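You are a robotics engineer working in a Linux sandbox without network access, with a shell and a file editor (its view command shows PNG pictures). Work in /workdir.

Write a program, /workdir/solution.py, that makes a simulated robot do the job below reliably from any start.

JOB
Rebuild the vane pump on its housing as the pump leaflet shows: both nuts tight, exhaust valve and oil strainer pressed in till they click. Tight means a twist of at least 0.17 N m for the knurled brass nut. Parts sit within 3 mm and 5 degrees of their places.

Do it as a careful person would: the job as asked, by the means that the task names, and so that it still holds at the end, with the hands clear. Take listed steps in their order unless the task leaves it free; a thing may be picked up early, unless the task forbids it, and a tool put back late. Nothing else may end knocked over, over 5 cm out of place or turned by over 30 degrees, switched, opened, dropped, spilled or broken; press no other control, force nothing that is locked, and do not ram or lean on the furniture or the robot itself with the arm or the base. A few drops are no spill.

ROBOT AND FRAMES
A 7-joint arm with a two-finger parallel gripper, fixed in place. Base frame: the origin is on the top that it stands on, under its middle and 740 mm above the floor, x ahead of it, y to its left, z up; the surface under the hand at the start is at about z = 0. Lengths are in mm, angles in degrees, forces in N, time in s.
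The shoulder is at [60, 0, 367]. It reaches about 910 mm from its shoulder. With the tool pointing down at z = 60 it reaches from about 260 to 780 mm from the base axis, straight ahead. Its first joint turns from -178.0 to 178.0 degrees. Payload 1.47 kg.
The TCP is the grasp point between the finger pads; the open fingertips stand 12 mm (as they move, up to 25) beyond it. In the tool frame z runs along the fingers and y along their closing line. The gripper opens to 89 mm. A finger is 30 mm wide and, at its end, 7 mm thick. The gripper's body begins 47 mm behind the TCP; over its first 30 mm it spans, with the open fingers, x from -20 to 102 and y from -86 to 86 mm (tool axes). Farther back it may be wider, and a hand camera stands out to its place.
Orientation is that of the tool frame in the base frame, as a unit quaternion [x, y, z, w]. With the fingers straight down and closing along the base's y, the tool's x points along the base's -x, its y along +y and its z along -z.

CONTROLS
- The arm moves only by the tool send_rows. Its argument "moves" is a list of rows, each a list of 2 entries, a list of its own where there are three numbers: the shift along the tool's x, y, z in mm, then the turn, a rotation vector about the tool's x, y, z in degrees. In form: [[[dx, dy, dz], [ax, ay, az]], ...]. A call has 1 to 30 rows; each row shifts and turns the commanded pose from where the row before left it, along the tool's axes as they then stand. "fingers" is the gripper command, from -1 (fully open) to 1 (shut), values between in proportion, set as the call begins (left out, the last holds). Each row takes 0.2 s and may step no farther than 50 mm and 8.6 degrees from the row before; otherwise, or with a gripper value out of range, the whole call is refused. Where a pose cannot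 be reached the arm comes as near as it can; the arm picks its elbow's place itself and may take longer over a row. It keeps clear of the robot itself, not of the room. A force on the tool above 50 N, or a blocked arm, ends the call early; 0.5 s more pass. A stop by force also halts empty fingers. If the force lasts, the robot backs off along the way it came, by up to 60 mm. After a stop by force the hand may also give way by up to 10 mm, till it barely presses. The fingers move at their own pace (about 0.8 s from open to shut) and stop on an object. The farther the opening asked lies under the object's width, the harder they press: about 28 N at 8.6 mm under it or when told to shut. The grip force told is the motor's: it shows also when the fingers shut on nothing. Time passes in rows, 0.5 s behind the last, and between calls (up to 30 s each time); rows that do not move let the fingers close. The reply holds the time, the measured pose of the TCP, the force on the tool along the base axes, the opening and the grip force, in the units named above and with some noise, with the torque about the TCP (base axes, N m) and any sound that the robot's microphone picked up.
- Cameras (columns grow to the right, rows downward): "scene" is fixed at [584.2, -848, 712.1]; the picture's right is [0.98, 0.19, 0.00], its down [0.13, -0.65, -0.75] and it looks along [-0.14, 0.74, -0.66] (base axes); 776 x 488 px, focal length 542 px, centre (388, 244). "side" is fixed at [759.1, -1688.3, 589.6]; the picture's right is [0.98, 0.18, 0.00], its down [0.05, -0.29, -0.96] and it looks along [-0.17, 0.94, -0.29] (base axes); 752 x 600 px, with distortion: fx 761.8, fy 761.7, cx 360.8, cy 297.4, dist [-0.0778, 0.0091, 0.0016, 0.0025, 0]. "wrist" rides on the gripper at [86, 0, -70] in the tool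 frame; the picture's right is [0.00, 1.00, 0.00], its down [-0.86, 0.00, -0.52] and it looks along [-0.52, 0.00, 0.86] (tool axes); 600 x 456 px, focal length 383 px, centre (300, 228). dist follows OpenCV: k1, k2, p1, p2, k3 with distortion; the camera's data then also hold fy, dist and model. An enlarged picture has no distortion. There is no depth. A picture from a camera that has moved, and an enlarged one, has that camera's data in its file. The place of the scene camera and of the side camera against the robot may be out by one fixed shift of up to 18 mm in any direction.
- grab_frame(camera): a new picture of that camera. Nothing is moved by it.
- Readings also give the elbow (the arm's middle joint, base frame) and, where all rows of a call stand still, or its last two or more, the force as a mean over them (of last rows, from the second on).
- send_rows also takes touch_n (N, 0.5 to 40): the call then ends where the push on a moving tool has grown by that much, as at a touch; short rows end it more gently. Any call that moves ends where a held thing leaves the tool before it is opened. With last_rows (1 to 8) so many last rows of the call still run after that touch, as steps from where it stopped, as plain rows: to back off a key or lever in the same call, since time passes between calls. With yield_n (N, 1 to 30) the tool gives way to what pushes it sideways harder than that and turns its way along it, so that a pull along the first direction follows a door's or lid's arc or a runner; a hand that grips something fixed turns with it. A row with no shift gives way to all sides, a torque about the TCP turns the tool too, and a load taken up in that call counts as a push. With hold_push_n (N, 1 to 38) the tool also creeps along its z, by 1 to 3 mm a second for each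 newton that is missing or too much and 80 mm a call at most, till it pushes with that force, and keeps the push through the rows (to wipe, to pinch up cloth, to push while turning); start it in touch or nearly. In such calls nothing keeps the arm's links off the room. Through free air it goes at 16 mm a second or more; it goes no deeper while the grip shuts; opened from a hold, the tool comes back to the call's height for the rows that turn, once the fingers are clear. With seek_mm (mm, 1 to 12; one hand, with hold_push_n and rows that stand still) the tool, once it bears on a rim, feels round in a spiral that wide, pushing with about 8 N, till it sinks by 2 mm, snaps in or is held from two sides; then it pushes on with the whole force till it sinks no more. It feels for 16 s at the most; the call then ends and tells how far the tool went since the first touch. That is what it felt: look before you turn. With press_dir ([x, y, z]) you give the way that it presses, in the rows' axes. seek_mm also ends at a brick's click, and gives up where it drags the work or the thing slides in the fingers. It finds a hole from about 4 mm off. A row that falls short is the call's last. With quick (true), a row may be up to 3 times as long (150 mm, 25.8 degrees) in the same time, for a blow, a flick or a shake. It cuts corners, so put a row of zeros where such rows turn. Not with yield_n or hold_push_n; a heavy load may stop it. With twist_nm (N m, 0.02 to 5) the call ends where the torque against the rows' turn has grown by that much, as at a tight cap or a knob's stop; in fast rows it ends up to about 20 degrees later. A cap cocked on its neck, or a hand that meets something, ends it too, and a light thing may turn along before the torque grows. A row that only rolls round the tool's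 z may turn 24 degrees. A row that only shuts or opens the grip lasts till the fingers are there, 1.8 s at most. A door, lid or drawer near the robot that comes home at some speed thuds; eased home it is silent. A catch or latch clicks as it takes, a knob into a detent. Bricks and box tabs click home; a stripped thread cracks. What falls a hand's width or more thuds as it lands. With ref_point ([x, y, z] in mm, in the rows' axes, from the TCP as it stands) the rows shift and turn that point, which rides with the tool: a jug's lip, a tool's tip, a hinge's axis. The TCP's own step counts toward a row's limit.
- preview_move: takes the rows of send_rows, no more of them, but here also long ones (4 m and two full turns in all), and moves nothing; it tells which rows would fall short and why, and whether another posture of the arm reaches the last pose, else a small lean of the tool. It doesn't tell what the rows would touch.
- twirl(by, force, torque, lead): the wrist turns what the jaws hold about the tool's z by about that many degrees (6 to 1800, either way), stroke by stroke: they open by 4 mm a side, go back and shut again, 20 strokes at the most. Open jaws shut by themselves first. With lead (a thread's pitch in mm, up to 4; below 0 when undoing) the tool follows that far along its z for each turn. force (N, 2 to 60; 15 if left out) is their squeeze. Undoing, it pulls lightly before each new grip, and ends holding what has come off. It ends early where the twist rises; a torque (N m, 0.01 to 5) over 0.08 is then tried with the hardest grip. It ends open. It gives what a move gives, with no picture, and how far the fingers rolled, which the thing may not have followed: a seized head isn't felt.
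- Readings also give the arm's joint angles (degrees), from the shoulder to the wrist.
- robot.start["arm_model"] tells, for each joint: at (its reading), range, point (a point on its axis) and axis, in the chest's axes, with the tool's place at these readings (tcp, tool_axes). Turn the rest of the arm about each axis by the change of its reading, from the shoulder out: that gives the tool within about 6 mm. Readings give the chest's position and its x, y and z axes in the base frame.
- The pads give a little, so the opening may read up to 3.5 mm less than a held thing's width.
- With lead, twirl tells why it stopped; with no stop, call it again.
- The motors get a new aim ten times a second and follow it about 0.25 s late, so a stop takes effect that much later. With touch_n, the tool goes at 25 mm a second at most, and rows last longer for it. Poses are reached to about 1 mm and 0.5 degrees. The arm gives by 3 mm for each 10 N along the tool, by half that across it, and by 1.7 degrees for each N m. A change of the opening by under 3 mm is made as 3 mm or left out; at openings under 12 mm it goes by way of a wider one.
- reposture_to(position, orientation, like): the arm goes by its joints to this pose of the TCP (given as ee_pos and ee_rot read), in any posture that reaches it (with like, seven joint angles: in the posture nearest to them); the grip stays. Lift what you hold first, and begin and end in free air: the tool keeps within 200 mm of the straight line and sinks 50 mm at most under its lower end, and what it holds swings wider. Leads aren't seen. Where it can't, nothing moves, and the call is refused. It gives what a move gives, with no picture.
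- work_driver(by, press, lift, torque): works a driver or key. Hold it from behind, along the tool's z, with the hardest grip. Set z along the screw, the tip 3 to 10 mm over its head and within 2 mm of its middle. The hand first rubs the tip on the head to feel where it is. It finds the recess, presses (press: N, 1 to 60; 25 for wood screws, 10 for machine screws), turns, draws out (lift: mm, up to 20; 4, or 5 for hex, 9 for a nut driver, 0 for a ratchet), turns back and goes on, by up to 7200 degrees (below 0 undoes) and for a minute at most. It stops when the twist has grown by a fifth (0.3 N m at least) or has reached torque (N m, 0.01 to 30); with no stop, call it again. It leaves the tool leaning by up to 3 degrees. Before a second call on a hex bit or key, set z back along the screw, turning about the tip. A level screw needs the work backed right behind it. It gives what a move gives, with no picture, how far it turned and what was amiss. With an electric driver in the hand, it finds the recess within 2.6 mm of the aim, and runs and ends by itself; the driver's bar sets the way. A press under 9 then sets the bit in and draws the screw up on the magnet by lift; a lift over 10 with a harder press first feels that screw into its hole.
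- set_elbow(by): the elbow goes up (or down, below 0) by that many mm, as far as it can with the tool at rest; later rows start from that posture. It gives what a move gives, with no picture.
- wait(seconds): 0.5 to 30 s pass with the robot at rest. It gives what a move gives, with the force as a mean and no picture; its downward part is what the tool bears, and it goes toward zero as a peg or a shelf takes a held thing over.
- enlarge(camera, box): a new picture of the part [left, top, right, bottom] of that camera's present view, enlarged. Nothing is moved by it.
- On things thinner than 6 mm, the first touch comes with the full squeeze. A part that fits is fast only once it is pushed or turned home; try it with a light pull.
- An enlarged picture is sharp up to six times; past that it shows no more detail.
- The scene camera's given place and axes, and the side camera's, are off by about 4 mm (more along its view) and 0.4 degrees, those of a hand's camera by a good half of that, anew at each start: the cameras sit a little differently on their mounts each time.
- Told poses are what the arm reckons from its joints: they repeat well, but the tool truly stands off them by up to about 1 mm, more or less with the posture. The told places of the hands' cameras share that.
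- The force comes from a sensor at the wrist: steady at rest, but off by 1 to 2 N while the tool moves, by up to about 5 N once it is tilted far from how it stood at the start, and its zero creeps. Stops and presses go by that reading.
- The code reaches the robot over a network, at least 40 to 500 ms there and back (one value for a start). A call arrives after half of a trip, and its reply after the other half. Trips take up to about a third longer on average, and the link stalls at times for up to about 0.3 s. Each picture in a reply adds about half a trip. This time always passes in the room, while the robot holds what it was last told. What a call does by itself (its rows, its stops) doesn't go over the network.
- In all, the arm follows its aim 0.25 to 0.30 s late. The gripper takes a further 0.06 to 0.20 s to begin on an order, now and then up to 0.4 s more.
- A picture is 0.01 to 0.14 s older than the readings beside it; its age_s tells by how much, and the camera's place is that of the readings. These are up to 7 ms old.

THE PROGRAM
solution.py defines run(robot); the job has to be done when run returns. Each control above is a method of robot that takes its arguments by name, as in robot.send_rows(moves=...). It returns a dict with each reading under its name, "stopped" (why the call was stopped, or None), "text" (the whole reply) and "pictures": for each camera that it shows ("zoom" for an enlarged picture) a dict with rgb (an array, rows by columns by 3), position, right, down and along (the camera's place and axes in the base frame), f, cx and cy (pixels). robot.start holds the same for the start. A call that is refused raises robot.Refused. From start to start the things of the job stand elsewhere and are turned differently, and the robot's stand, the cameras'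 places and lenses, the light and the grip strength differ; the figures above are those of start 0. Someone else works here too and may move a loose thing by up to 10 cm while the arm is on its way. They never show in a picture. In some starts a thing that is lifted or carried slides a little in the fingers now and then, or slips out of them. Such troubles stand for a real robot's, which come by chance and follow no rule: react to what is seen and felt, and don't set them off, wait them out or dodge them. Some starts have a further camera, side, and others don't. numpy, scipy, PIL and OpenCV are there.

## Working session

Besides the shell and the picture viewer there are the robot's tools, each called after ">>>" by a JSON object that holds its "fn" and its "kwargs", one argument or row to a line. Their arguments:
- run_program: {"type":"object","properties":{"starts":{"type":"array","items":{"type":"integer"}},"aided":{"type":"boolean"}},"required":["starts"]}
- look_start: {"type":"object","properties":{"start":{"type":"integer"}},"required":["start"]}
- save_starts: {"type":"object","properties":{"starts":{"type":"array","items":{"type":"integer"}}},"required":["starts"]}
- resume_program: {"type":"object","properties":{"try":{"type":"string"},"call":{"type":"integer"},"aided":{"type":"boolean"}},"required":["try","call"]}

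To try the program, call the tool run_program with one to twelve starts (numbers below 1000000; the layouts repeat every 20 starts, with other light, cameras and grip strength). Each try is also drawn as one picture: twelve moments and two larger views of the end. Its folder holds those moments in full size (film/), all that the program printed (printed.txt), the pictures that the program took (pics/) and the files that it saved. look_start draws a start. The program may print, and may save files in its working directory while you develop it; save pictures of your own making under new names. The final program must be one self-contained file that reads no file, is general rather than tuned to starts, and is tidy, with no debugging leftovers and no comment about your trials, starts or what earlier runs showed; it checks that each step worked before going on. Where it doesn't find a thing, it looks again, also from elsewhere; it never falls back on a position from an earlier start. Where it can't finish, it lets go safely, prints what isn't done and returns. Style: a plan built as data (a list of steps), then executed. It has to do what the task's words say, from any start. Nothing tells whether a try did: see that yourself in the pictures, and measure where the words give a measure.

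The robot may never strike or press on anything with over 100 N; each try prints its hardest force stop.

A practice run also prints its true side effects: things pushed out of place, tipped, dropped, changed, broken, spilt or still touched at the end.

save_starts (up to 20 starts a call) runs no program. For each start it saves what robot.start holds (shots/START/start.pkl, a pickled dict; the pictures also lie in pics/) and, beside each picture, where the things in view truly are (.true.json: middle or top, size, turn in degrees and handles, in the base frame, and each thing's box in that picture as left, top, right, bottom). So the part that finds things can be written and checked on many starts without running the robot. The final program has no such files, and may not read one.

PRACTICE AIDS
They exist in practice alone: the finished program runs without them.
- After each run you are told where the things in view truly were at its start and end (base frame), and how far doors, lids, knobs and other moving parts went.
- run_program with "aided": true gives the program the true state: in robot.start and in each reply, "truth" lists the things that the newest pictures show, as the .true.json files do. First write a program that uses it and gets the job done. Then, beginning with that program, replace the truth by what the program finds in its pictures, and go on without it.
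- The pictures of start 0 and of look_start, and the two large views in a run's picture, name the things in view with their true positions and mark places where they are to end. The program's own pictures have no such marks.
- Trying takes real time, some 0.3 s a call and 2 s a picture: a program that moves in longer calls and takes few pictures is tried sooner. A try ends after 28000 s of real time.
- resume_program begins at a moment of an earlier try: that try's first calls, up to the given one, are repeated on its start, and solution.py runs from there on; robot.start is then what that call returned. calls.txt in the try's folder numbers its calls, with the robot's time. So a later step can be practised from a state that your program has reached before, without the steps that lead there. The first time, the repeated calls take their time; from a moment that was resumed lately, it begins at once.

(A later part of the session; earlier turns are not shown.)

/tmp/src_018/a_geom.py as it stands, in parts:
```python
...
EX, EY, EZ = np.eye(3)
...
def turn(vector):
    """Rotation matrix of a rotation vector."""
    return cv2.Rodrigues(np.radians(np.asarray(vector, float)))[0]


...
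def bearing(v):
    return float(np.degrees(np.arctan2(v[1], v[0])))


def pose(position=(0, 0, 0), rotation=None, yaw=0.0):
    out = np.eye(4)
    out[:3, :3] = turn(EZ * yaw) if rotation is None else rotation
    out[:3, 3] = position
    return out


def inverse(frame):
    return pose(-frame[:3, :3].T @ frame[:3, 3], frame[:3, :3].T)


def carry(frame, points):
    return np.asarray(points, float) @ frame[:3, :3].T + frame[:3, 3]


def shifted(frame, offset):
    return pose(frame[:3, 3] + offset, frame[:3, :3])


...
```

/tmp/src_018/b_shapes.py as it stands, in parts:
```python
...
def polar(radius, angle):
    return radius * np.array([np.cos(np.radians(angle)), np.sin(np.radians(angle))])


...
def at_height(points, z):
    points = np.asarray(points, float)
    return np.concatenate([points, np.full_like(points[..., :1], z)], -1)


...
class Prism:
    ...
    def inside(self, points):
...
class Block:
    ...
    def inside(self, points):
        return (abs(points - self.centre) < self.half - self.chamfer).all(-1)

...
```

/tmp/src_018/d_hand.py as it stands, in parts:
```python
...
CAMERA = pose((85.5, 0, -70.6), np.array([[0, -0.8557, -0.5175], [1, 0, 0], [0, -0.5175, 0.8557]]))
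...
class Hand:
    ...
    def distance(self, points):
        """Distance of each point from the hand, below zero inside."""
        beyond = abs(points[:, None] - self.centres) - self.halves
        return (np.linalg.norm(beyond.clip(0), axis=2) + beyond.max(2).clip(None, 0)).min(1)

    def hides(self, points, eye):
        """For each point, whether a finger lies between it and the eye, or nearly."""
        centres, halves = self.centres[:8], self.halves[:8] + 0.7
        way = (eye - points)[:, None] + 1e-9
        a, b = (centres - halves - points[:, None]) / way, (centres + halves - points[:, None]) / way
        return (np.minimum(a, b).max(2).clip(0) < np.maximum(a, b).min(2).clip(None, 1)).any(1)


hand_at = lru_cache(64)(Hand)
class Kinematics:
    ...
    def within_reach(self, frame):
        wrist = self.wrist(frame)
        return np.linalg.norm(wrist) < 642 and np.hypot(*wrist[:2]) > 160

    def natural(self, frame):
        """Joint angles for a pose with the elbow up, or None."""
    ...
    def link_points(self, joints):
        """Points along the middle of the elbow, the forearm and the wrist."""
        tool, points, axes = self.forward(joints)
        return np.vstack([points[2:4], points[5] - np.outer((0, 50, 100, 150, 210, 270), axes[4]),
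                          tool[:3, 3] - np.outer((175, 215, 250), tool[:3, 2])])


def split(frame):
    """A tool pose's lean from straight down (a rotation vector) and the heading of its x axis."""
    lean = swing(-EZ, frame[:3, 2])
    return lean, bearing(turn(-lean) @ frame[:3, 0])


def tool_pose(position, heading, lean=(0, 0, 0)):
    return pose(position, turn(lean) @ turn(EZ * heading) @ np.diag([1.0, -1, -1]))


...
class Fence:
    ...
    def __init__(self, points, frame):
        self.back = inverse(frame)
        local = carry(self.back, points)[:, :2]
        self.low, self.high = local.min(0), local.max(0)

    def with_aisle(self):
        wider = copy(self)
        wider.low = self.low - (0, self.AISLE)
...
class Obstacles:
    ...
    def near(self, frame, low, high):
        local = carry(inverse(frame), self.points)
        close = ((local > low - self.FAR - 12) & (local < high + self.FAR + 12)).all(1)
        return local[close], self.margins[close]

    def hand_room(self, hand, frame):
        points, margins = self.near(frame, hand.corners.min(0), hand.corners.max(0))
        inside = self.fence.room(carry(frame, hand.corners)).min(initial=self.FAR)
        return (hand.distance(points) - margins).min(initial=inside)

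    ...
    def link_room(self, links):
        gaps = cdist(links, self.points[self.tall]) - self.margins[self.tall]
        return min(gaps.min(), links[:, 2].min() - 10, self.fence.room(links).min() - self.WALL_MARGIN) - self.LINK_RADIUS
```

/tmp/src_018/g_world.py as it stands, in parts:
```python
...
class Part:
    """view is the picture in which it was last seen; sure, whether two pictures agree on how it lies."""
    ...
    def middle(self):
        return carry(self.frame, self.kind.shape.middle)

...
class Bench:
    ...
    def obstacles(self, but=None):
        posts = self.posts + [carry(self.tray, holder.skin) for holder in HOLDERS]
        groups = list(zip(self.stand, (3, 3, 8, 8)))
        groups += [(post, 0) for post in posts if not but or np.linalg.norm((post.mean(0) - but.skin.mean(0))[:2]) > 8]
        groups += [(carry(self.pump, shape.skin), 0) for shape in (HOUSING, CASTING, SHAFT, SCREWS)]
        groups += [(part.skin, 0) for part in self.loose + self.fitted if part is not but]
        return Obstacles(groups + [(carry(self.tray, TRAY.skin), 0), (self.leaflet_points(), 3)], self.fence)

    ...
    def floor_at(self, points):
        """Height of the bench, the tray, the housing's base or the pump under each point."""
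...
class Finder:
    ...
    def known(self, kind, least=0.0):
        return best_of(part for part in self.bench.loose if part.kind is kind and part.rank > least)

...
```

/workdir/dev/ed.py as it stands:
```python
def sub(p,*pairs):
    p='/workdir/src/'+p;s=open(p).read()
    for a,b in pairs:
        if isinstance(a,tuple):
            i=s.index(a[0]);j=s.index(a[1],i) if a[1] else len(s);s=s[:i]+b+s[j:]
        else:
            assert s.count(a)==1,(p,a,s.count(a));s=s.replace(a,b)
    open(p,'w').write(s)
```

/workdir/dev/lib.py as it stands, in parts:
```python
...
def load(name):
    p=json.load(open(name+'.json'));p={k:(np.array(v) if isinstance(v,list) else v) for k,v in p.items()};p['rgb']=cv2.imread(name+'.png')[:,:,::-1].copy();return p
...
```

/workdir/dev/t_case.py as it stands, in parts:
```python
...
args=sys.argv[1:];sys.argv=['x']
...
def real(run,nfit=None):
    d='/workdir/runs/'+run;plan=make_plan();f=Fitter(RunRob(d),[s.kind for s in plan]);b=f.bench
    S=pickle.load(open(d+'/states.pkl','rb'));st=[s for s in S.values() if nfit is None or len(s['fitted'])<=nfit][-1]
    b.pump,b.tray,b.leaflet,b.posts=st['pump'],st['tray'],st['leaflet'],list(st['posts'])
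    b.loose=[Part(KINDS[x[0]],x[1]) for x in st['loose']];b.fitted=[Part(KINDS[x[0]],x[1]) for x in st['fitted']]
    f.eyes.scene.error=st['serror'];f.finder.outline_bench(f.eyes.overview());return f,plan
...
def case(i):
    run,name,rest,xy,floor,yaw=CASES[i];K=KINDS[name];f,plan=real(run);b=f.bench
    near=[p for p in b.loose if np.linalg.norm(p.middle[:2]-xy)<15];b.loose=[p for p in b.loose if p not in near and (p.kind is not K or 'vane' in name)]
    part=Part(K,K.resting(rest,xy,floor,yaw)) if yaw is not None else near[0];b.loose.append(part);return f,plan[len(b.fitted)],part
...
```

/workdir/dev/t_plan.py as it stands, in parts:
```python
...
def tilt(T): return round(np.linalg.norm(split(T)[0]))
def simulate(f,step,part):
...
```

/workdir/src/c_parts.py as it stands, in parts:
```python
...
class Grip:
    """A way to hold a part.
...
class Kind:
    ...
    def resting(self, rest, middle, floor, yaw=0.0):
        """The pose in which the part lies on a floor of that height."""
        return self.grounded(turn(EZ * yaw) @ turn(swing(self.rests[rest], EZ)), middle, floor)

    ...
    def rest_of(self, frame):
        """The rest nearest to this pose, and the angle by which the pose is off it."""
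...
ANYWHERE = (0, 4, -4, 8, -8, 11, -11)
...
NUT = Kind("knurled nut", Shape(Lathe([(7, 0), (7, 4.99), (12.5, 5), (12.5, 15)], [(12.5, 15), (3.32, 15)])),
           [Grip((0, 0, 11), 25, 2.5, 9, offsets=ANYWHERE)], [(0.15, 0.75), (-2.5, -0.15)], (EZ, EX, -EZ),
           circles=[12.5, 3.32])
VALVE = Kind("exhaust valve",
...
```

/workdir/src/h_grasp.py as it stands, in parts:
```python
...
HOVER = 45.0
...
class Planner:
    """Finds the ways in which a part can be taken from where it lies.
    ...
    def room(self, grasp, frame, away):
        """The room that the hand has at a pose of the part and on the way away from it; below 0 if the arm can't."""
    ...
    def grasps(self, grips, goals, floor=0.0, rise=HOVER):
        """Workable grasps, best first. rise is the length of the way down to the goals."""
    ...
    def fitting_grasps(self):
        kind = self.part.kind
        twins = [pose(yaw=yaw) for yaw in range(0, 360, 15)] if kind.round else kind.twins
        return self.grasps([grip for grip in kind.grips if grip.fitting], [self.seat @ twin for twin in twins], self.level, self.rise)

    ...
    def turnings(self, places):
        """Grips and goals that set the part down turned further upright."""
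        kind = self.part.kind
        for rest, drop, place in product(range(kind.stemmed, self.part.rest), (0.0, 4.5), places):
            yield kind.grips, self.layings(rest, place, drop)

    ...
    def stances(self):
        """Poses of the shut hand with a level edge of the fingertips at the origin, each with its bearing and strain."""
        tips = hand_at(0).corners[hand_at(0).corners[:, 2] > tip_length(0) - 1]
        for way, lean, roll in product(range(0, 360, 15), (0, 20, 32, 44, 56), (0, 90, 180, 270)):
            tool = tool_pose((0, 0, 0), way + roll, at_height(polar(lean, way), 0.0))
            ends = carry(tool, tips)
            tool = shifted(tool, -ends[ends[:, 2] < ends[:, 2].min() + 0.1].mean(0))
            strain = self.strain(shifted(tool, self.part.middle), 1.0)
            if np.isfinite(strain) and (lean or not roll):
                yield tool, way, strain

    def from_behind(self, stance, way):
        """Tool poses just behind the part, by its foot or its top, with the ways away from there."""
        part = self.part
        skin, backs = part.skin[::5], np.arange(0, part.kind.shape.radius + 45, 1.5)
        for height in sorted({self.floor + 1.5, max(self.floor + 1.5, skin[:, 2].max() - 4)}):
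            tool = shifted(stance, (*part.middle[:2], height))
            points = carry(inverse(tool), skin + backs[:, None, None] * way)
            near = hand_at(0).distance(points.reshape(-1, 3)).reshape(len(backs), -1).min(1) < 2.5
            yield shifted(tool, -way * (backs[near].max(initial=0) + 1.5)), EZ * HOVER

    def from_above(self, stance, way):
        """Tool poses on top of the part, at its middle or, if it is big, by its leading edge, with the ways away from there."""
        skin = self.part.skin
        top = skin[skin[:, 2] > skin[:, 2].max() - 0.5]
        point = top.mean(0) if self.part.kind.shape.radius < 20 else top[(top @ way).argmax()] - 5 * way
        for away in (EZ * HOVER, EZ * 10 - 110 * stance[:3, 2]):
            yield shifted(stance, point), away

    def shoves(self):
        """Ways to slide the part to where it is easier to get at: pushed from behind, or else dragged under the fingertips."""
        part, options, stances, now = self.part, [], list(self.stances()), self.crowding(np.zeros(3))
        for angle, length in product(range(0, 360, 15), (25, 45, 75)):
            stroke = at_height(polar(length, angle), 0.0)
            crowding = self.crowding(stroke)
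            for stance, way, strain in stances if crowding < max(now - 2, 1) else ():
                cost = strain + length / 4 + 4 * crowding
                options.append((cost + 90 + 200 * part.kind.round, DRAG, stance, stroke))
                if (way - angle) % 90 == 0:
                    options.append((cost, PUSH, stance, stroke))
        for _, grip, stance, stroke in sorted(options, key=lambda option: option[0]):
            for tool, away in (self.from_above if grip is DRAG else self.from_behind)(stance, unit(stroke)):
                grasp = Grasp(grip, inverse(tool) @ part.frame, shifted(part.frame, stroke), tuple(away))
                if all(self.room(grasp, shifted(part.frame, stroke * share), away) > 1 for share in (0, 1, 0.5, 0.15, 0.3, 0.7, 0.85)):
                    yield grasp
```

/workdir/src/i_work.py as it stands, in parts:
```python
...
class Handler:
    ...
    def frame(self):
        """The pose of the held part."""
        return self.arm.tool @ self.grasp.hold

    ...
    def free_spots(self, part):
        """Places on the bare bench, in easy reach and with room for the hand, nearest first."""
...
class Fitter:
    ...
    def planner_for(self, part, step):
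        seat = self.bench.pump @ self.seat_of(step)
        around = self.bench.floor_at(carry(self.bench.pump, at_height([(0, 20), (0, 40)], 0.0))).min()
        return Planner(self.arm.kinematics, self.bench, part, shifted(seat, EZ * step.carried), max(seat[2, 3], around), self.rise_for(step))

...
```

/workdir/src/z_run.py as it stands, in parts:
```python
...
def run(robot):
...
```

```bash
cd /workdir && python3 - <<'E'
exec(open('/workdir/dev/ed.py').read())
sub('h_grasp.py',
(("            ends = carry(tool, tips)","    def from_behind"),'''            ends, along = carry(tool, tips), at_height(polar(1, way), 0.0)
            edge = ends[ends[:, 2] < ends[:, 2].min() + 0.1]
            for aside in (0, 0.4, -0.4) if lean or not roll else ():
                stance = shifted(tool, aside * np.ptp(edge @ along) * along - edge.mean(0))
                strain = self.strain(shifted(stance, self.part.middle), 1.0)
                if np.isfinite(strain):
                    yield stance, way, strain + 100 * abs(aside)

'''),
(('        """Tool poses on top of the part','    def shoves'),'''        """Tool poses on top of the part, at its middle or by its leading edge, with the ways away from there."""
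        kind, skin = self.part.kind, self.part.skin
        top = skin[skin[:, 2] > skin[:, 2].max() - 0.5]
        points = [top.mean(0)] * (not kind.flat) + [top[(top @ way).argmax()] * 0.85 + top.mean(0) * 0.15] * (not kind.round)
        aways = [EZ * HOVER] + [EZ * 25 - 130 * stance[:3, 2] * (1, 1, 0)] * int(stance[2, 2] > -0.8)
        for point, away in product(points, aways):
            yield shifted(stance, point), away

'''))
E
(OMP_NUM_THREADS=1 timeout 500 python3 dev/t_case.py '[0,1]' & OMP_NUM_THREADS=1 timeout 500 python3 dev/t_case.py '[2,3]'; wait)
cat > /tmp/prof.py <<'E'
import cProfile,pstats,sys
sys.argv=['x','[2]']
cProfile.run(open('/workdir/dev/t_case.py').read(),'/tmp/p.out')
pstats.Stats('/tmp/p.out').sort_stats('cumtime').print_stats('src',16)
E
OMP_NUM_THREADS=1 python3 /tmp/prof.py | tail -20 | cut -c1-130
```

```text
016_start57 green vane [ 284.   -453.     15.65] 0 [42.63 33.29 15.65] 150 ['drag(0,a45,[ 19. -72.],15s)', 'fit(8,8,x-4)'] 42s
016_start58 green vane [ 376.  -153.    10.5] 1 [ 64.31 -43.3   10.5 ] 107 ['drag(0,a45,[-12. -43.],6s)', 'stage0(24,66,w20)', 'fit(8,8,x-4)'] 21s
016_start46 short rotor [ 80.  190.    7.9] 0 [-229.43  -60.38    7.9 ] 136 ['FAIL'] 64s
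016_start47 exhaust valve [ 468.   -697.      8.64] 2 [286.07 269.94   8.64] 160 ['push(56,a45,[-72.  19.],2s)', 'stage2(16,16,w25)', 'stage1(56,8,w20)', 'fit(40,2,x0)'] 15s

   ncalls  tottime  percall  cumtime  percall filename:lineno(function)
   108940    0.532    0.000   36.034    0.000 /workdir/src/h_grasp.py:78(room)
     3607    0.058    0.000   33.728    0.009 /workdir/src/d_hand.py:179(hand_room)
     5123    5.125    0.001   32.485    0.006 /workdir/src/d_hand.py:28(distance)
       14    0.180    0.013   28.294    2.021 /workdir/src/h_grasp.py:95(grasps)
        1    0.000    0.000   23.850   23.850 /workdir/src/h_grasp.py:150(staging_grasps)
        2    0.056    0.028   15.390    7.695 /workdir/src/h_grasp.py:205(shoves)
     3834    0.011    0.000   12.713    0.003 /workdir/src/h_grasp.py:219(<genexpr>)
   107038    0.876    0.000    4.697    0.000 /workdir/src/h_grasp.py:58(options)
        2    0.000    0.000    4.462    2.231 /workdir/src/h_grasp.py:109(fitting_grasps)
     4264    1.278    0.000    3.065    0.001 /workdir/src/d_hand.py:174(near)
    29516    0.084    0.000    3.011    0.000 /workdir/src/h_grasp.py:37(strain)
    28263    0.093    0.000    1.964    0.000 /workdir/src/d_hand.py:117(split)
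     2253    0.066    0.000    1.826    0.001 /workdir/src/h_grasp.py:186(from_behind)
    29564    0.176    0.000    1.723    0.000 /workdir/src/a_geom.py:43(swing)
    28376    0.811    0.000    0.818    0.000 /workdir/src/a_geom.py:70(carry)
   108957    0.147    0.000    0.793    0.000 /workdir/src/h_grasp.py:20(tool_for)
```

```bash
cd /workdir && python3 - <<'E'
exec(open('/workdir/dev/ed.py').read())
sub('d_hand.py',
(("        beyond = abs(points[:, None] - self.centres) - self.halves","    def hides"),'''        centres, halves = np.float32([self.centres.T, self.halves.T])[..., None]
        beyond = abs(np.ascontiguousarray(points.T, np.float32)[:, None] - centres) - halves
        return (np.sqrt((np.maximum(beyond, 0) ** 2).sum(0)) + np.minimum(beyond.max(0), 0)).min(0)

'''),
(("        local = carry(inverse(frame), self.points)\n        close","    def hand_room"),'''        back = inverse(frame)
        local = back[:3, :3] @ self.points.T + back[:3, 3:]
        close = (abs(local - (low + high)[:, None] / 2) < (high - low)[:, None] / 2 + self.FAR + 8).all(0)
        return local.T[close], self.margins[close]

'''))
E
cat > dev/t_scan.py <<'E'
exec(open('/workdir/dev/t_case.py').read().split("if __name__=='__main__':\n  for i in eval(args")[0])
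f,step,part=case(0);P=f.planner_for(part,step);K=f.arm.kinematics;O=P.obstacles;w=at_height(polar(1,90),0.)
print([(p.kind.name,p.middle[:2].round()) for p in f.bench.loose if np.linalg.norm(p.middle-part.middle)<250])
for st,way,strain in P.stances():
    for tool,away in P.from_above(st,w):
        if O.hand_room(hand_at(0),tool)>0 and away[2]<30:
            print(tilt(tool),way,round(split(tool)[1]),tool[:3,3],np.array([O.hand_room(hand_at(0),shifted(tool,away*s)) for s in np.linspace(0,1,8)]),carry(tool,hand_at(0).body)[:,2].min().round(),
              [None if K.natural(t) is None else round(O.link_room(K.link_points(K.natural(t)))) for t in (tool,shifted(tool,away),shifted(tool,away+25*w))])
E
(OMP_NUM_THREADS=1 python3 dev/t_scan.py '[0]' & OMP_NUM_THREADS=1 timeout 500 python3 dev/t_case.py '[2,3]'; wait)
```

```text
[('short ring', array([173., 337.])), ('oil strainer', array([ 41., 334.])), ('short rotor', array([ 80., 190.]))]
56 150 150 [ 77.6  232.98  35.17] [ 0.38  9.92  5.83  0.56  2.55  6.14  9.69 13.26] 17.0 [69, 1, -20]
56 150 -30 [ 77.6  232.98  35.17] [ 0.38  9.92  5.83  0.56  2.55  6.14  9.69 13.26] 17.0 [69, 1, -20]
56 165 165 [ 72.5  231.7   35.17] [ 1.37 13.23 16.99 14.88 17.09 21.16 25.   25.  ] 17.0 [59, -19, -40]
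56 165 -105 [ 77.52 225.73  41.8 ] [ 0.45  9.31 18.5  25.   25.   25.   25.   25.  ] 37.0 [68, -12, -33]
56 165 -15 [ 72.5  231.7   35.17] [ 1.37 13.23 16.99 14.88 17.09 21.16 25.   25.  ] 17.0 [59, -19, -40]
56 165 75 [ 77.52 225.73  41.8 ] [ 0.45  4.73  4.73  4.82  8.5  16.75 25.   14.59] -15.0 [68, -12, -33]
56 180 -90 [ 79.89 224.68  41.8 ] [ 2.99 13.14 19.29 25.   25.   25.   25.   25.  ] 37.0 [65, -14, -33]
56 180 -90 [ 74.29 224.68  41.8 ] [ 2.99 13.14 19.29 25.   25.   25.   25.   25.  ] 37.0 [66, -12, -29]
56 180 -90 [ 85.49 224.68  41.8 ] [ 2.99 13.14 19.29 25.   25.   25.   25.   25.  ] 37.0 [65, -15, -36]
56 180 90 [ 79.89 224.68  41.8 ] [ 2.99  4.45  6.3  17.88 25.   25.   25.   13.95] -15.0 [65, -14, -33]
56 180 90 [ 85.49 224.68  41.8 ] [ 2.99 10.05 11.48 20.53 25.   25.   24.87 13.31] -15.0 [65, -15, -36]
56 195 -165 [ 87.29 231.7   35.17] [ 0.47 13.5   7.66  2.01  1.78 14.96 23.37 25.  ] 17.0 [46, 39, 29]
56 195 -75 [ 82.27 225.73  41.8 ] [ 0.2  10.15 18.77 25.   25.   25.   25.   25.  ] 37.0 [44, 44, 37]
56 195 15 [ 87.29 231.7   35.17] [ 0.47 13.5   7.66  2.01  1.78 14.96 23.37 25.  ] 17.0 [46, 39, 29]
56 210 30 [ 82.19 232.98  35.17] [ 1.47  8.9   7.01  1.69  1.79 15.06 23.37 25.  ] 17.0 [14, 8, 12]
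016_start57 green vane [ 284.   -453.     15.65] 0 [42.63 33.29 15.65] 150 ['drag(0,a45,[ 19. -72.],2s)', 'fit(8,8,x-4)'] 8s
016_start58 green vane [ 376.  -153.    10.5] 1 [ 64.31 -43.3   10.5 ] 107 ['drag(0,a45,[-12. -43.],1s)', 'stage0(24,66,w20)', 'fit(8,8,x-4)'] 8s
```

```bash
cd /workdir && sed -i 's/EZ \* 25 - 130 \* stance/EZ * 22 - 70 * stance/' src/h_grasp.py && cat > dev/t_mc.py <<'E'
"""Monte Carlo of dropped/moved positions: t_mc.py seed0 seed1"""
exec(open('/workdir/dev/t_case.py').read().split("if __name__=='__main__':\n  for i in eval(args")[0])
RUNS=[d.split('/')[-1] for d in sorted(_g.glob('/workdir/runs/01[56]_*')) if len(pickle.load(open(d+'/states.pkl','rb')))>=17]
def sample(seed):
    rng=np.random.default_rng(seed);run=rng.choice(RUNS);n=int(rng.integers(17));f,plan=real(run,n);b=f.bench;step=plan[n];K=step.kind;part=f.finder.known(K)
    if part is None: return None
    O=b.obstacles(but=part);mode=rng.choice(['near','path','pump','moved'],p=[.35,.25,.2,.2])
    for _ in range(300):
        c=part.middle;s={'near':0,'path':rng.uniform(),'pump':1,'moved':0}[mode];xy=(c+(b.pump[:3,3]-c)*s)[:2]+(rng.normal(0,45 if mode=='pump' else 25,2) if mode!='moved' else polar(rng.uniform(30,100),rng.uniform(0,360)))
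        rest=part.rest if mode=='moved' or K.flat else (1 if 'vane' in K.name and rng.uniform()<.8 else int(rng.integers(K.stemmed,len(K.rests))))
        p=Part(K,K.resting(rest,xy,float(b.floor_at(np.array([*xy,0]))),rng.uniform(0,360)));fl=b.floor_at(p.skin)
        if fl.max()>p.floor+.1 or b.fence.room(p.middle)<20 or p.floor>20 and K.flat: continue
        if cdist(p.skin[::3],O.points[O.points[:,2]>p.floor+.5]).min()<1.5 or K.shape.inside(carry(inverse(p.frame),O.points)).any() or np.linalg.norm(xy)<115+K.shape.radius: continue
        x,y,_=carry(inverse(b.leaflet),p.middle)
        if abs(x)<215 and y>0: continue
        part.frame=p.frame;return run,mode,f,step,part
if __name__=='__main__':
  for seed in eval(args[0]):
    s=sample(seed)
    if not s: continue
    run,mode,f,step,part=s;t=time.time();w=carry(inverse(f.bench.pump),part.middle).round();m=part.middle.round();r=part.rest;fl=round(part.floor)
    print(seed,run[-2:],mode,step.kind.name,'rest',r,'floor',fl,'pump',w[:2],'base',m[:2],'>'.join(simulate(f,step,part)),f'{time.time()-t:.0f}s',flush=True)
E
OMP_NUM_THREADS=1 python3 dev/t_case.py '[0]'
(OMP_NUM_THREADS=1 timeout 500 python3 dev/t_mc.py 'range(0,150)' > /tmp/mc0.txt 2>&1 & OMP_NUM_THREADS=1 timeout 500 python3 dev/t_mc.py 'range(150,300)' > /tmp/mc1.txt 2>&1; wait); cat /tmp/mc[01].txt | wc -l; grep -hE "FAIL|LOOP|Error" /tmp/mc[01].txt | tr -s ' ' | cut -c1-200
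```

```text
016_start46 short rotor [ 80.  190.    7.9] 0 [-229.43  -60.38    7.9 ] 136 ['FAIL'] 13s
39
8 47 moved middle plate rest 0 floor 0 pump [409. 179.] base [ 377. -820.] FAIL 0s
151 47 path green vane rest 1 floor 82 pump [-6. 35.] base [ 234. -404.] stage1(0,0,w20)>stage1(0,0,w20)>stage1(0,0,w20)>stage1(0,0,w20)>stage1(0,0,w20)>LOOP 85s
```

```bash
cd /workdir && awk '{t=$NF; sub("s","",t); if (t+0>8) print}' /tmp/mc[01].txt | tr -s ' ' | cut -c1-190; tail -qn1 /tmp/mc[01].txt | cut -c1-30; OMP_NUM_THREADS=1 python3 dev/t_scan.py '[0]' | tail -12
```

```text
151 47 path green vane rest 1 floor 82 pump [-6. 35.] base [ 234. -404.] stage1(0,0,w20)>stage1(0,0,w20)>stage1(0,0,w20)>stage1(0,0,w20)>stage1(0,0,w20)>LOOP 85s
152 43 near brown vane rest 1 floor 12 pump [161. -22.] base [ 531. -207.] stage1(0,0,w25)>stage0(56,34,w20)>fit(0,0,x4) 33s
154 29 pump green vane rest 1 floor 82 pump [-37. 14.] base [414. -42.] stage1(0,0,w15)>stage0(64,26,w20)>fit(8,8,x-4) 31s
158 34 pump exhaust valve rest 3 floor 8 pump [52. 29.] base [489. -95.] push(44,a45,[ 22. -39.],2s)>stage3(0,0,w20)>stage2(48,26,w20)>stage1(48,16,w20)>fit(40,2,x0) 86s
169 51 pump green vane rest 1 floor 82 pump [-7. 22.] base [402. 273.] stage1(0,0,w15)>stage0(64,26,w20)>fit(8,8,x8) 70s
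175 47 path green vane rest 1 floor 0 pump [-213. 0.] base [ 200. -196.] stage1(0,0,w15)>stage0(64,26,w20)>fit(0,0,x-4) 60s
176 28 near oil strainer rest 2 floor 0 pump [ 62. -164.] base [471. 86.] stage2(0,0,w18)>stage1(24,66,w18)>fit(48,42,x-11) 13s
177 43 near green vane rest 1 floor 0 pump [-26. 161.] base [528. 55.] stage1(0,0,w15)>stage0(64,26,w20)>fit(8,8,x8) 15s
8 47 moved middle plate rest 0
179 55 moved oil strainer rest
56 165 -105 [ 77.52 225.73  41.8 ] [ 0.45  2.82 10.22 12.61 15.78 18.8  24.07 25.  ] 37.0 [68, 29, 8]
56 165 -15 [ 72.5  231.7   35.17] [ 1.37  6.56 14.37 20.65 19.38 19.69 21.46 24.11] 17.0 [59, 21, -1]
56 165 75 [ 77.52 225.73  41.8 ] [0.45 2.82 4.73 4.73 4.73 4.73 5.93 9.11] -15.0 [68, 29, 8]
56 180 -90 [ 79.89 224.68  41.8 ] [ 2.99  8.67 11.55 14.08 16.11 19.27 24.95 25.  ] 37.0 [65, 27, 5]
56 180 -90 [ 74.29 224.68  41.8 ] [ 2.99  8.67 11.55 14.08 16.11 19.27 24.95 25.  ] 37.0 [66, 28, 7]
56 180 -90 [ 85.49 224.68  41.8 ] [ 2.99  8.67 11.55 14.08 16.11 19.27 24.95 25.  ] 37.0 [65, 26, 4]
56 180 90 [ 79.89 224.68  41.8 ] [ 2.99  4.45  4.45  5.06  9.36 16.86 24.87 25.  ] -15.0 [65, 27, 5]
56 180 90 [ 85.49 224.68  41.8 ] [ 2.99  8.67 10.05 10.52 13.63 19.27 24.95 25.  ] -15.0 [65, 26, 4]
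56 195 -165 [ 87.29 231.7   35.17] [ 0.47  7.21 14.91 12.87 10.84  8.81  6.98  8.36] 17.0 [46, 45, 38]
56 195 -75 [ 82.27 225.73  41.8 ] [ 0.2   3.79 10.46 13.31 15.69 18.35 23.62 25.  ] 37.0 [44, 42, 45]
56 195 15 [ 87.29 231.7   35.17] [ 0.47  7.21 14.91 12.87 10.84  8.81  6.98  8.36] 17.0 [46, 45, 38]
56 210 30 [ 82.19 232.98  35.17] [ 1.47  4.21  9.71 12.17 10.15  8.14  6.69  8.36] 17.0 [14, 11, 13]
```

```bash
cd /workdir && sed -i 's/(0, 20, 32, 44, 56), (0, 90/(0, 20, 32, 44, 54, 63), (0, 90/; s/\* 0.85 + top.mean(0) \* 0.15/* 0.9 + top.mean(0) * 0.1/' src/h_grasp.py; grep -h -B1 -A6 "restage 1 \[0\]" runs/01[3-6]*/log.txt | grep -A5 "grasp .* vane" | cut -c1-130 | head -20
cat > dev/t_scan.py <<'E'
exec(open('/workdir/dev/t_mc.py').read().split("if __name__=='__main__':\n  for seed")[0])
for seed in eval(args[0]):
    run,mode,f,step,part=sample(seed);print(seed,run,mode,step.kind.name,part.rest,part.middle,carry(inverse(f.bench.pump),part.middle));P=f.planner_for(part,step);places=list(islice(f.hand.free_spots(part),6))
    for pl in places[:4]:
        t=time.time();o=''
        for yaw in range(0,180,20):
            L=copy(P);L.part,L.floor=Part(part.kind,part.kind.resting(part.rest,pl,0,yaw)),0.
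            o+='F' if L.fitting_grasps() else 'T' if any(L.grasps(*c) for c in L.turnings(places[:2])) else '.'
        print('  ',pl[:2],carry(inverse(f.bench.pump),pl)[:2].round(),o,f'{time.time()-t:.0f}s',flush=True)
E
(OMP_NUM_THREADS=1 timeout 200 python3 dev/t_scan.py '[151]' & (OMP_NUM_THREADS=1 python3 dev/t_case.py '[0]'; OMP_NUM_THREADS=1 timeout 200 python3 dev/t_scan.py '[9]') > /tmp/o.txt; wait; cat /tmp/o.txt)
```

```text
[206 438s] grasp brown vane 20 [12.5   0.   22.43] pick 32.0 80.54 place 58.0 -70.0
[207 438s] hover [ 584.5  -145.6     2.51] [ 0.28 -0.14  0.01] 0.46
[210 445s] gripped 20.1 25.3 [-0.63 -0.09  0.69] err [0.27 0.38 0.21]
[214 456s] straighten [ -5.5  60.8 -24.8 147.9  28.  -64.9  37.7] 12.36
[215 457s]    -> [-31.5  56.   -2.1 145.1  31.  -74.8  14.5] [ 0.52 -0.42  0.07]
[216 457s] held [-0.28 -0.02 -0.05] [ 0.   -0.    0.07] 0.55
--
[320 748s] grasp green vane 20 [-12.5    0.    22.13] pick 64.0 159.94 place 26.0 -90.0
[321 748s] hover [ -48.61 -396.07    2.51] [-0.7  -0.14  0.  ] 0.72
[324 756s] gripped 20.1 25.0 [-0.54  0.56 -0.57] err [ 0.08 -0.3   0.15]
[328 764s] held [-0.23 -0.   -0.09] [-0.   -0.    0.13] 0.5
[328 764s]   slid? [-0.09  0.    0.55] [  0.03 -18.04   0.31] 1.0
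[330 771s]   lower [ 0.7  -0.04 -1.39] [-0.4  0.  -0.4] False
--
[408 1006s] grasp green vane 20 [-12.5   0.   22.1] pick 64.0 -94.97 place 26.0 -30.0
[409 1006s] hover [  -6.61 -635.75    2.52] [0.31 2.19 0.  ] 0.91
[412 1013s] gripped 20.1 25.3 [-0.94  0.05 -0.37] err [-0.48  0.08 -0.2 ]
[416 1021s] held [ 0.66 -0.    0.22] [ 0.    0.   -0.19] 0.62
[416 1021s]   slid? [ 0.56 -0.02  1.45] [ 0.01 -7.95 -0.64] 0.95
[418 1028s]   lower [-0.67 -0.21 -2.62] [-0.8  0.1 -0.4] False
151 016_start47 path green vane 1 [ 234.38 -404.03   84.27] [-5.97 35.16 84.27]
   [  47.8 -504.1] [  95. -151.] TTT.TT..T 15s
   [  -6.2 -408.1] [  -1. -205.] .TT...TT. 17s
   [ 317.8 -396.1] [-14. 119.] TT....... 18s
   [ -66.2 -504.1] [  95. -265.] TT.TT..TT 14s
016_start46 short rotor [ 80.  190.    7.9] 0 [-229.43  -60.38    7.9 ] 136 ['drag(63,a66,[12. 22.],14s)', 'drag(44,a45,[ 0. 75.],1s)', 'fit(0,0,x0)'] 23s
9 015_start34 near knurled nut 2 [524.41 -46.95   7.5 ] [42.91 88.23  7.5 ]
   [ 407.9 -234. ] [  93. -126.] ......... 6s
   [563.9 -24. ] [ 54. 132.] ......... 6s
   [ 323.9 -318. ] [  94. -245.] ......... 6s
   [ 371.9 -420. ] [ 200. -283.] ......... 6s
```

```bash
cd /workdir && python3 - <<'E'
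exec(open('/workdir/dev/ed.py').read())
sub('c_parts.py',
("""           [Grip((0, 0, 11), 25, 2.5, 9, offsets=ANYWHERE)], [(0.15, 0.75), (-2.5, -0.15)], (EZ, EX, -EZ),
           circles=[12.5, 3.32])""","""           [Grip((0, 0, 11), 25, 2.5, 9, offsets=ANYWHERE), Grip((0, 0, 7.5), 25, 2.5, 6, offsets=ANYWHERE, fitting=False)],
           [(0.15, 0.75), (-2.5, -0.15)], (EZ, EX, -EZ), circles=[12.5, 3.32])"""))
E
cat > dev/t_scan.py <<'E'
exec(open('/workdir/dev/t_mc.py').read().split("if __name__=='__main__':\n  for seed")[0])
run,mode,f,step,part=sample(151);K=f.arm.kinematics;print(K.limits.T)
for way in range(0,181,15):
    t=tool_pose((520,0,25),way)@pose(rotation=turn(EY*64));j=K.natural(t);print(way,round(bearing(t[:3,2])),(t@CAMERA)[2,3].round(),K.within_reach(t),j,None if j is None else K.link_points(j)[:,2].min().round())
P=f.planner_for(part,step);places=list(islice(f.hand.free_spots(part),6));print(len(f.bench.fitted),[(p.kind.name,p.middle.round()) for p in f.bench.loose if np.linalg.norm((p.frame-f.bench.pump)[:2,3])<90])
for yaw in range(0,180,30):
    L=copy(P);L.part,L.floor=Part(part.kind,part.kind.resting(0,places[0],0,yaw)),0.;print(len(L.fitting_grasps()),end=' ')
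E
OMP_NUM_THREADS=1 timeout 200 python3 dev/t_scan.py '[151]'
```

```text
[[-175. -116. -175.   -3. -175.  -95. -175.]
 [ 175.  118.  175.  181.  175.  178.  175.]]
0 0 133.0 True [  0.01  72.64   0.   134.99   0.02 -91.62  -0.  ] 65.0
15 15 133.0 True [-10.37  71.85  -2.58 133.68 -24.52 -88.07  -9.04] 66.0
30 30 133.0 True [-32.98  70.38   6.01 130.02 -51.49 -70.7  -21.65] 70.0
45 45 133.0 True [ -75.6    83.79   34.08  118.88 -100.51  -25.5   -12.55] 67.0
60 60 133.0 True [ -90.13   86.8    53.09  129.74  -11.37   14.01 -108.91] 102.0
75 75 133.0 True [ -64.69   64.25   40.72  116.81   36.13   39.77 -144.51] 102.0
90 90 133.0 True [ -45.67   59.8    24.26  104.03   38.95   60.79 -148.99] 102.0
105 105 133.0 True [ -34.48   63.36   15.61   90.11   33.76   76.05 -150.09] 102.0
120 120 133.0 True [ -26.18   69.33   10.54   75.05   27.71   89.56 -152.11] 102.0
135 135 133.0 True [ -18.98   76.91    7.06   58.34   21.71  102.59 -155.55] 102.0
150 150 133.0 False [ -12.2    89.19    4.64   33.83   15.73  117.87 -160.18] 102.0
165 165 133.0 False None None
180 180 133.0 False None None
8 [('green vane', array([ 234., -404.,   84.])), ('brown vane', array([ 245., -366.,   13.]))]
12 12 12 12 12 12 
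```

```bash
cd /workdir && cat > dev/t_scan.py <<'E'
exec(open('/workdir/dev/t_mc.py').read().split("if __name__=='__main__':\n  for seed")[0])
run,mode,f,step,part=sample(eval(args[0])[0]);lo=Planner.leads_on
def spy(s,frame,places):
    t=time.time();r=lo(s,frame,places);print('  ',s.part.kind.rest_of(frame)[0],frame[:2,3].round(),round(bearing(frame[:3,0])),r,f'{time.time()-t:.1f}');return r
Planner.leads_on=spy
print(simulate(f,step,part))
E
OMP_NUM_THREADS=1 timeout 200 python3 dev/t_scan.py '[151]' | head -30
```

```text
   1 [  47. -496.] 2 True 5.2
   0 [  48. -504.] 0 False 0.0
   0 [  48. -504.] -60 False 0.0
   0 [  48. -504.] 60 False 0.0
   0 [  48. -504.] -120 False 0.0
   0 [  48. -504.] 140 False 0.0
   0 [ -48. -450.] -20 False 0.0
   0 [ -48. -450.] 40 False 0.0
   0 [ -48. -450.] -80 False 0.0
   0 [ -48. -450.] 100 False 0.0
   0 [ -48. -450.] -140 False 0.0
   0 [ -48. -564.] -20 False 0.0
   0 [ -48. -564.] 40 False 0.0
   0 [ -48. -564.] -80 False 0.0
   0 [ -48. -564.] 100 False 0.0
   0 [ -48. -564.] -140 False 0.0
   0 [-102. -354.] -20 False 0.0
   0 [-102. -354.] -80 False 0.0
   0 [-102. -354.] 40 False 0.0
   0 [-102. -354.] 100 False 0.0
   0 [-102. -354.] 180 False 0.0
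   0 [  12. -354.] 0 False 0.0
   0 [  12. -354.] -60 False 0.0
   0 [  12. -354.] -120 False 0.0
   0 [  12. -354.] 60 False 0.0
   0 [  12. -354.] 120 False 0.0
   0 [ 318. -396.] 20 False 0.0
   0 [ 318. -396.] 160 False 0.0
   1 [  47. -496.] 2 True 5.3
   0 [  48. -504.] 0 False 0.0
```

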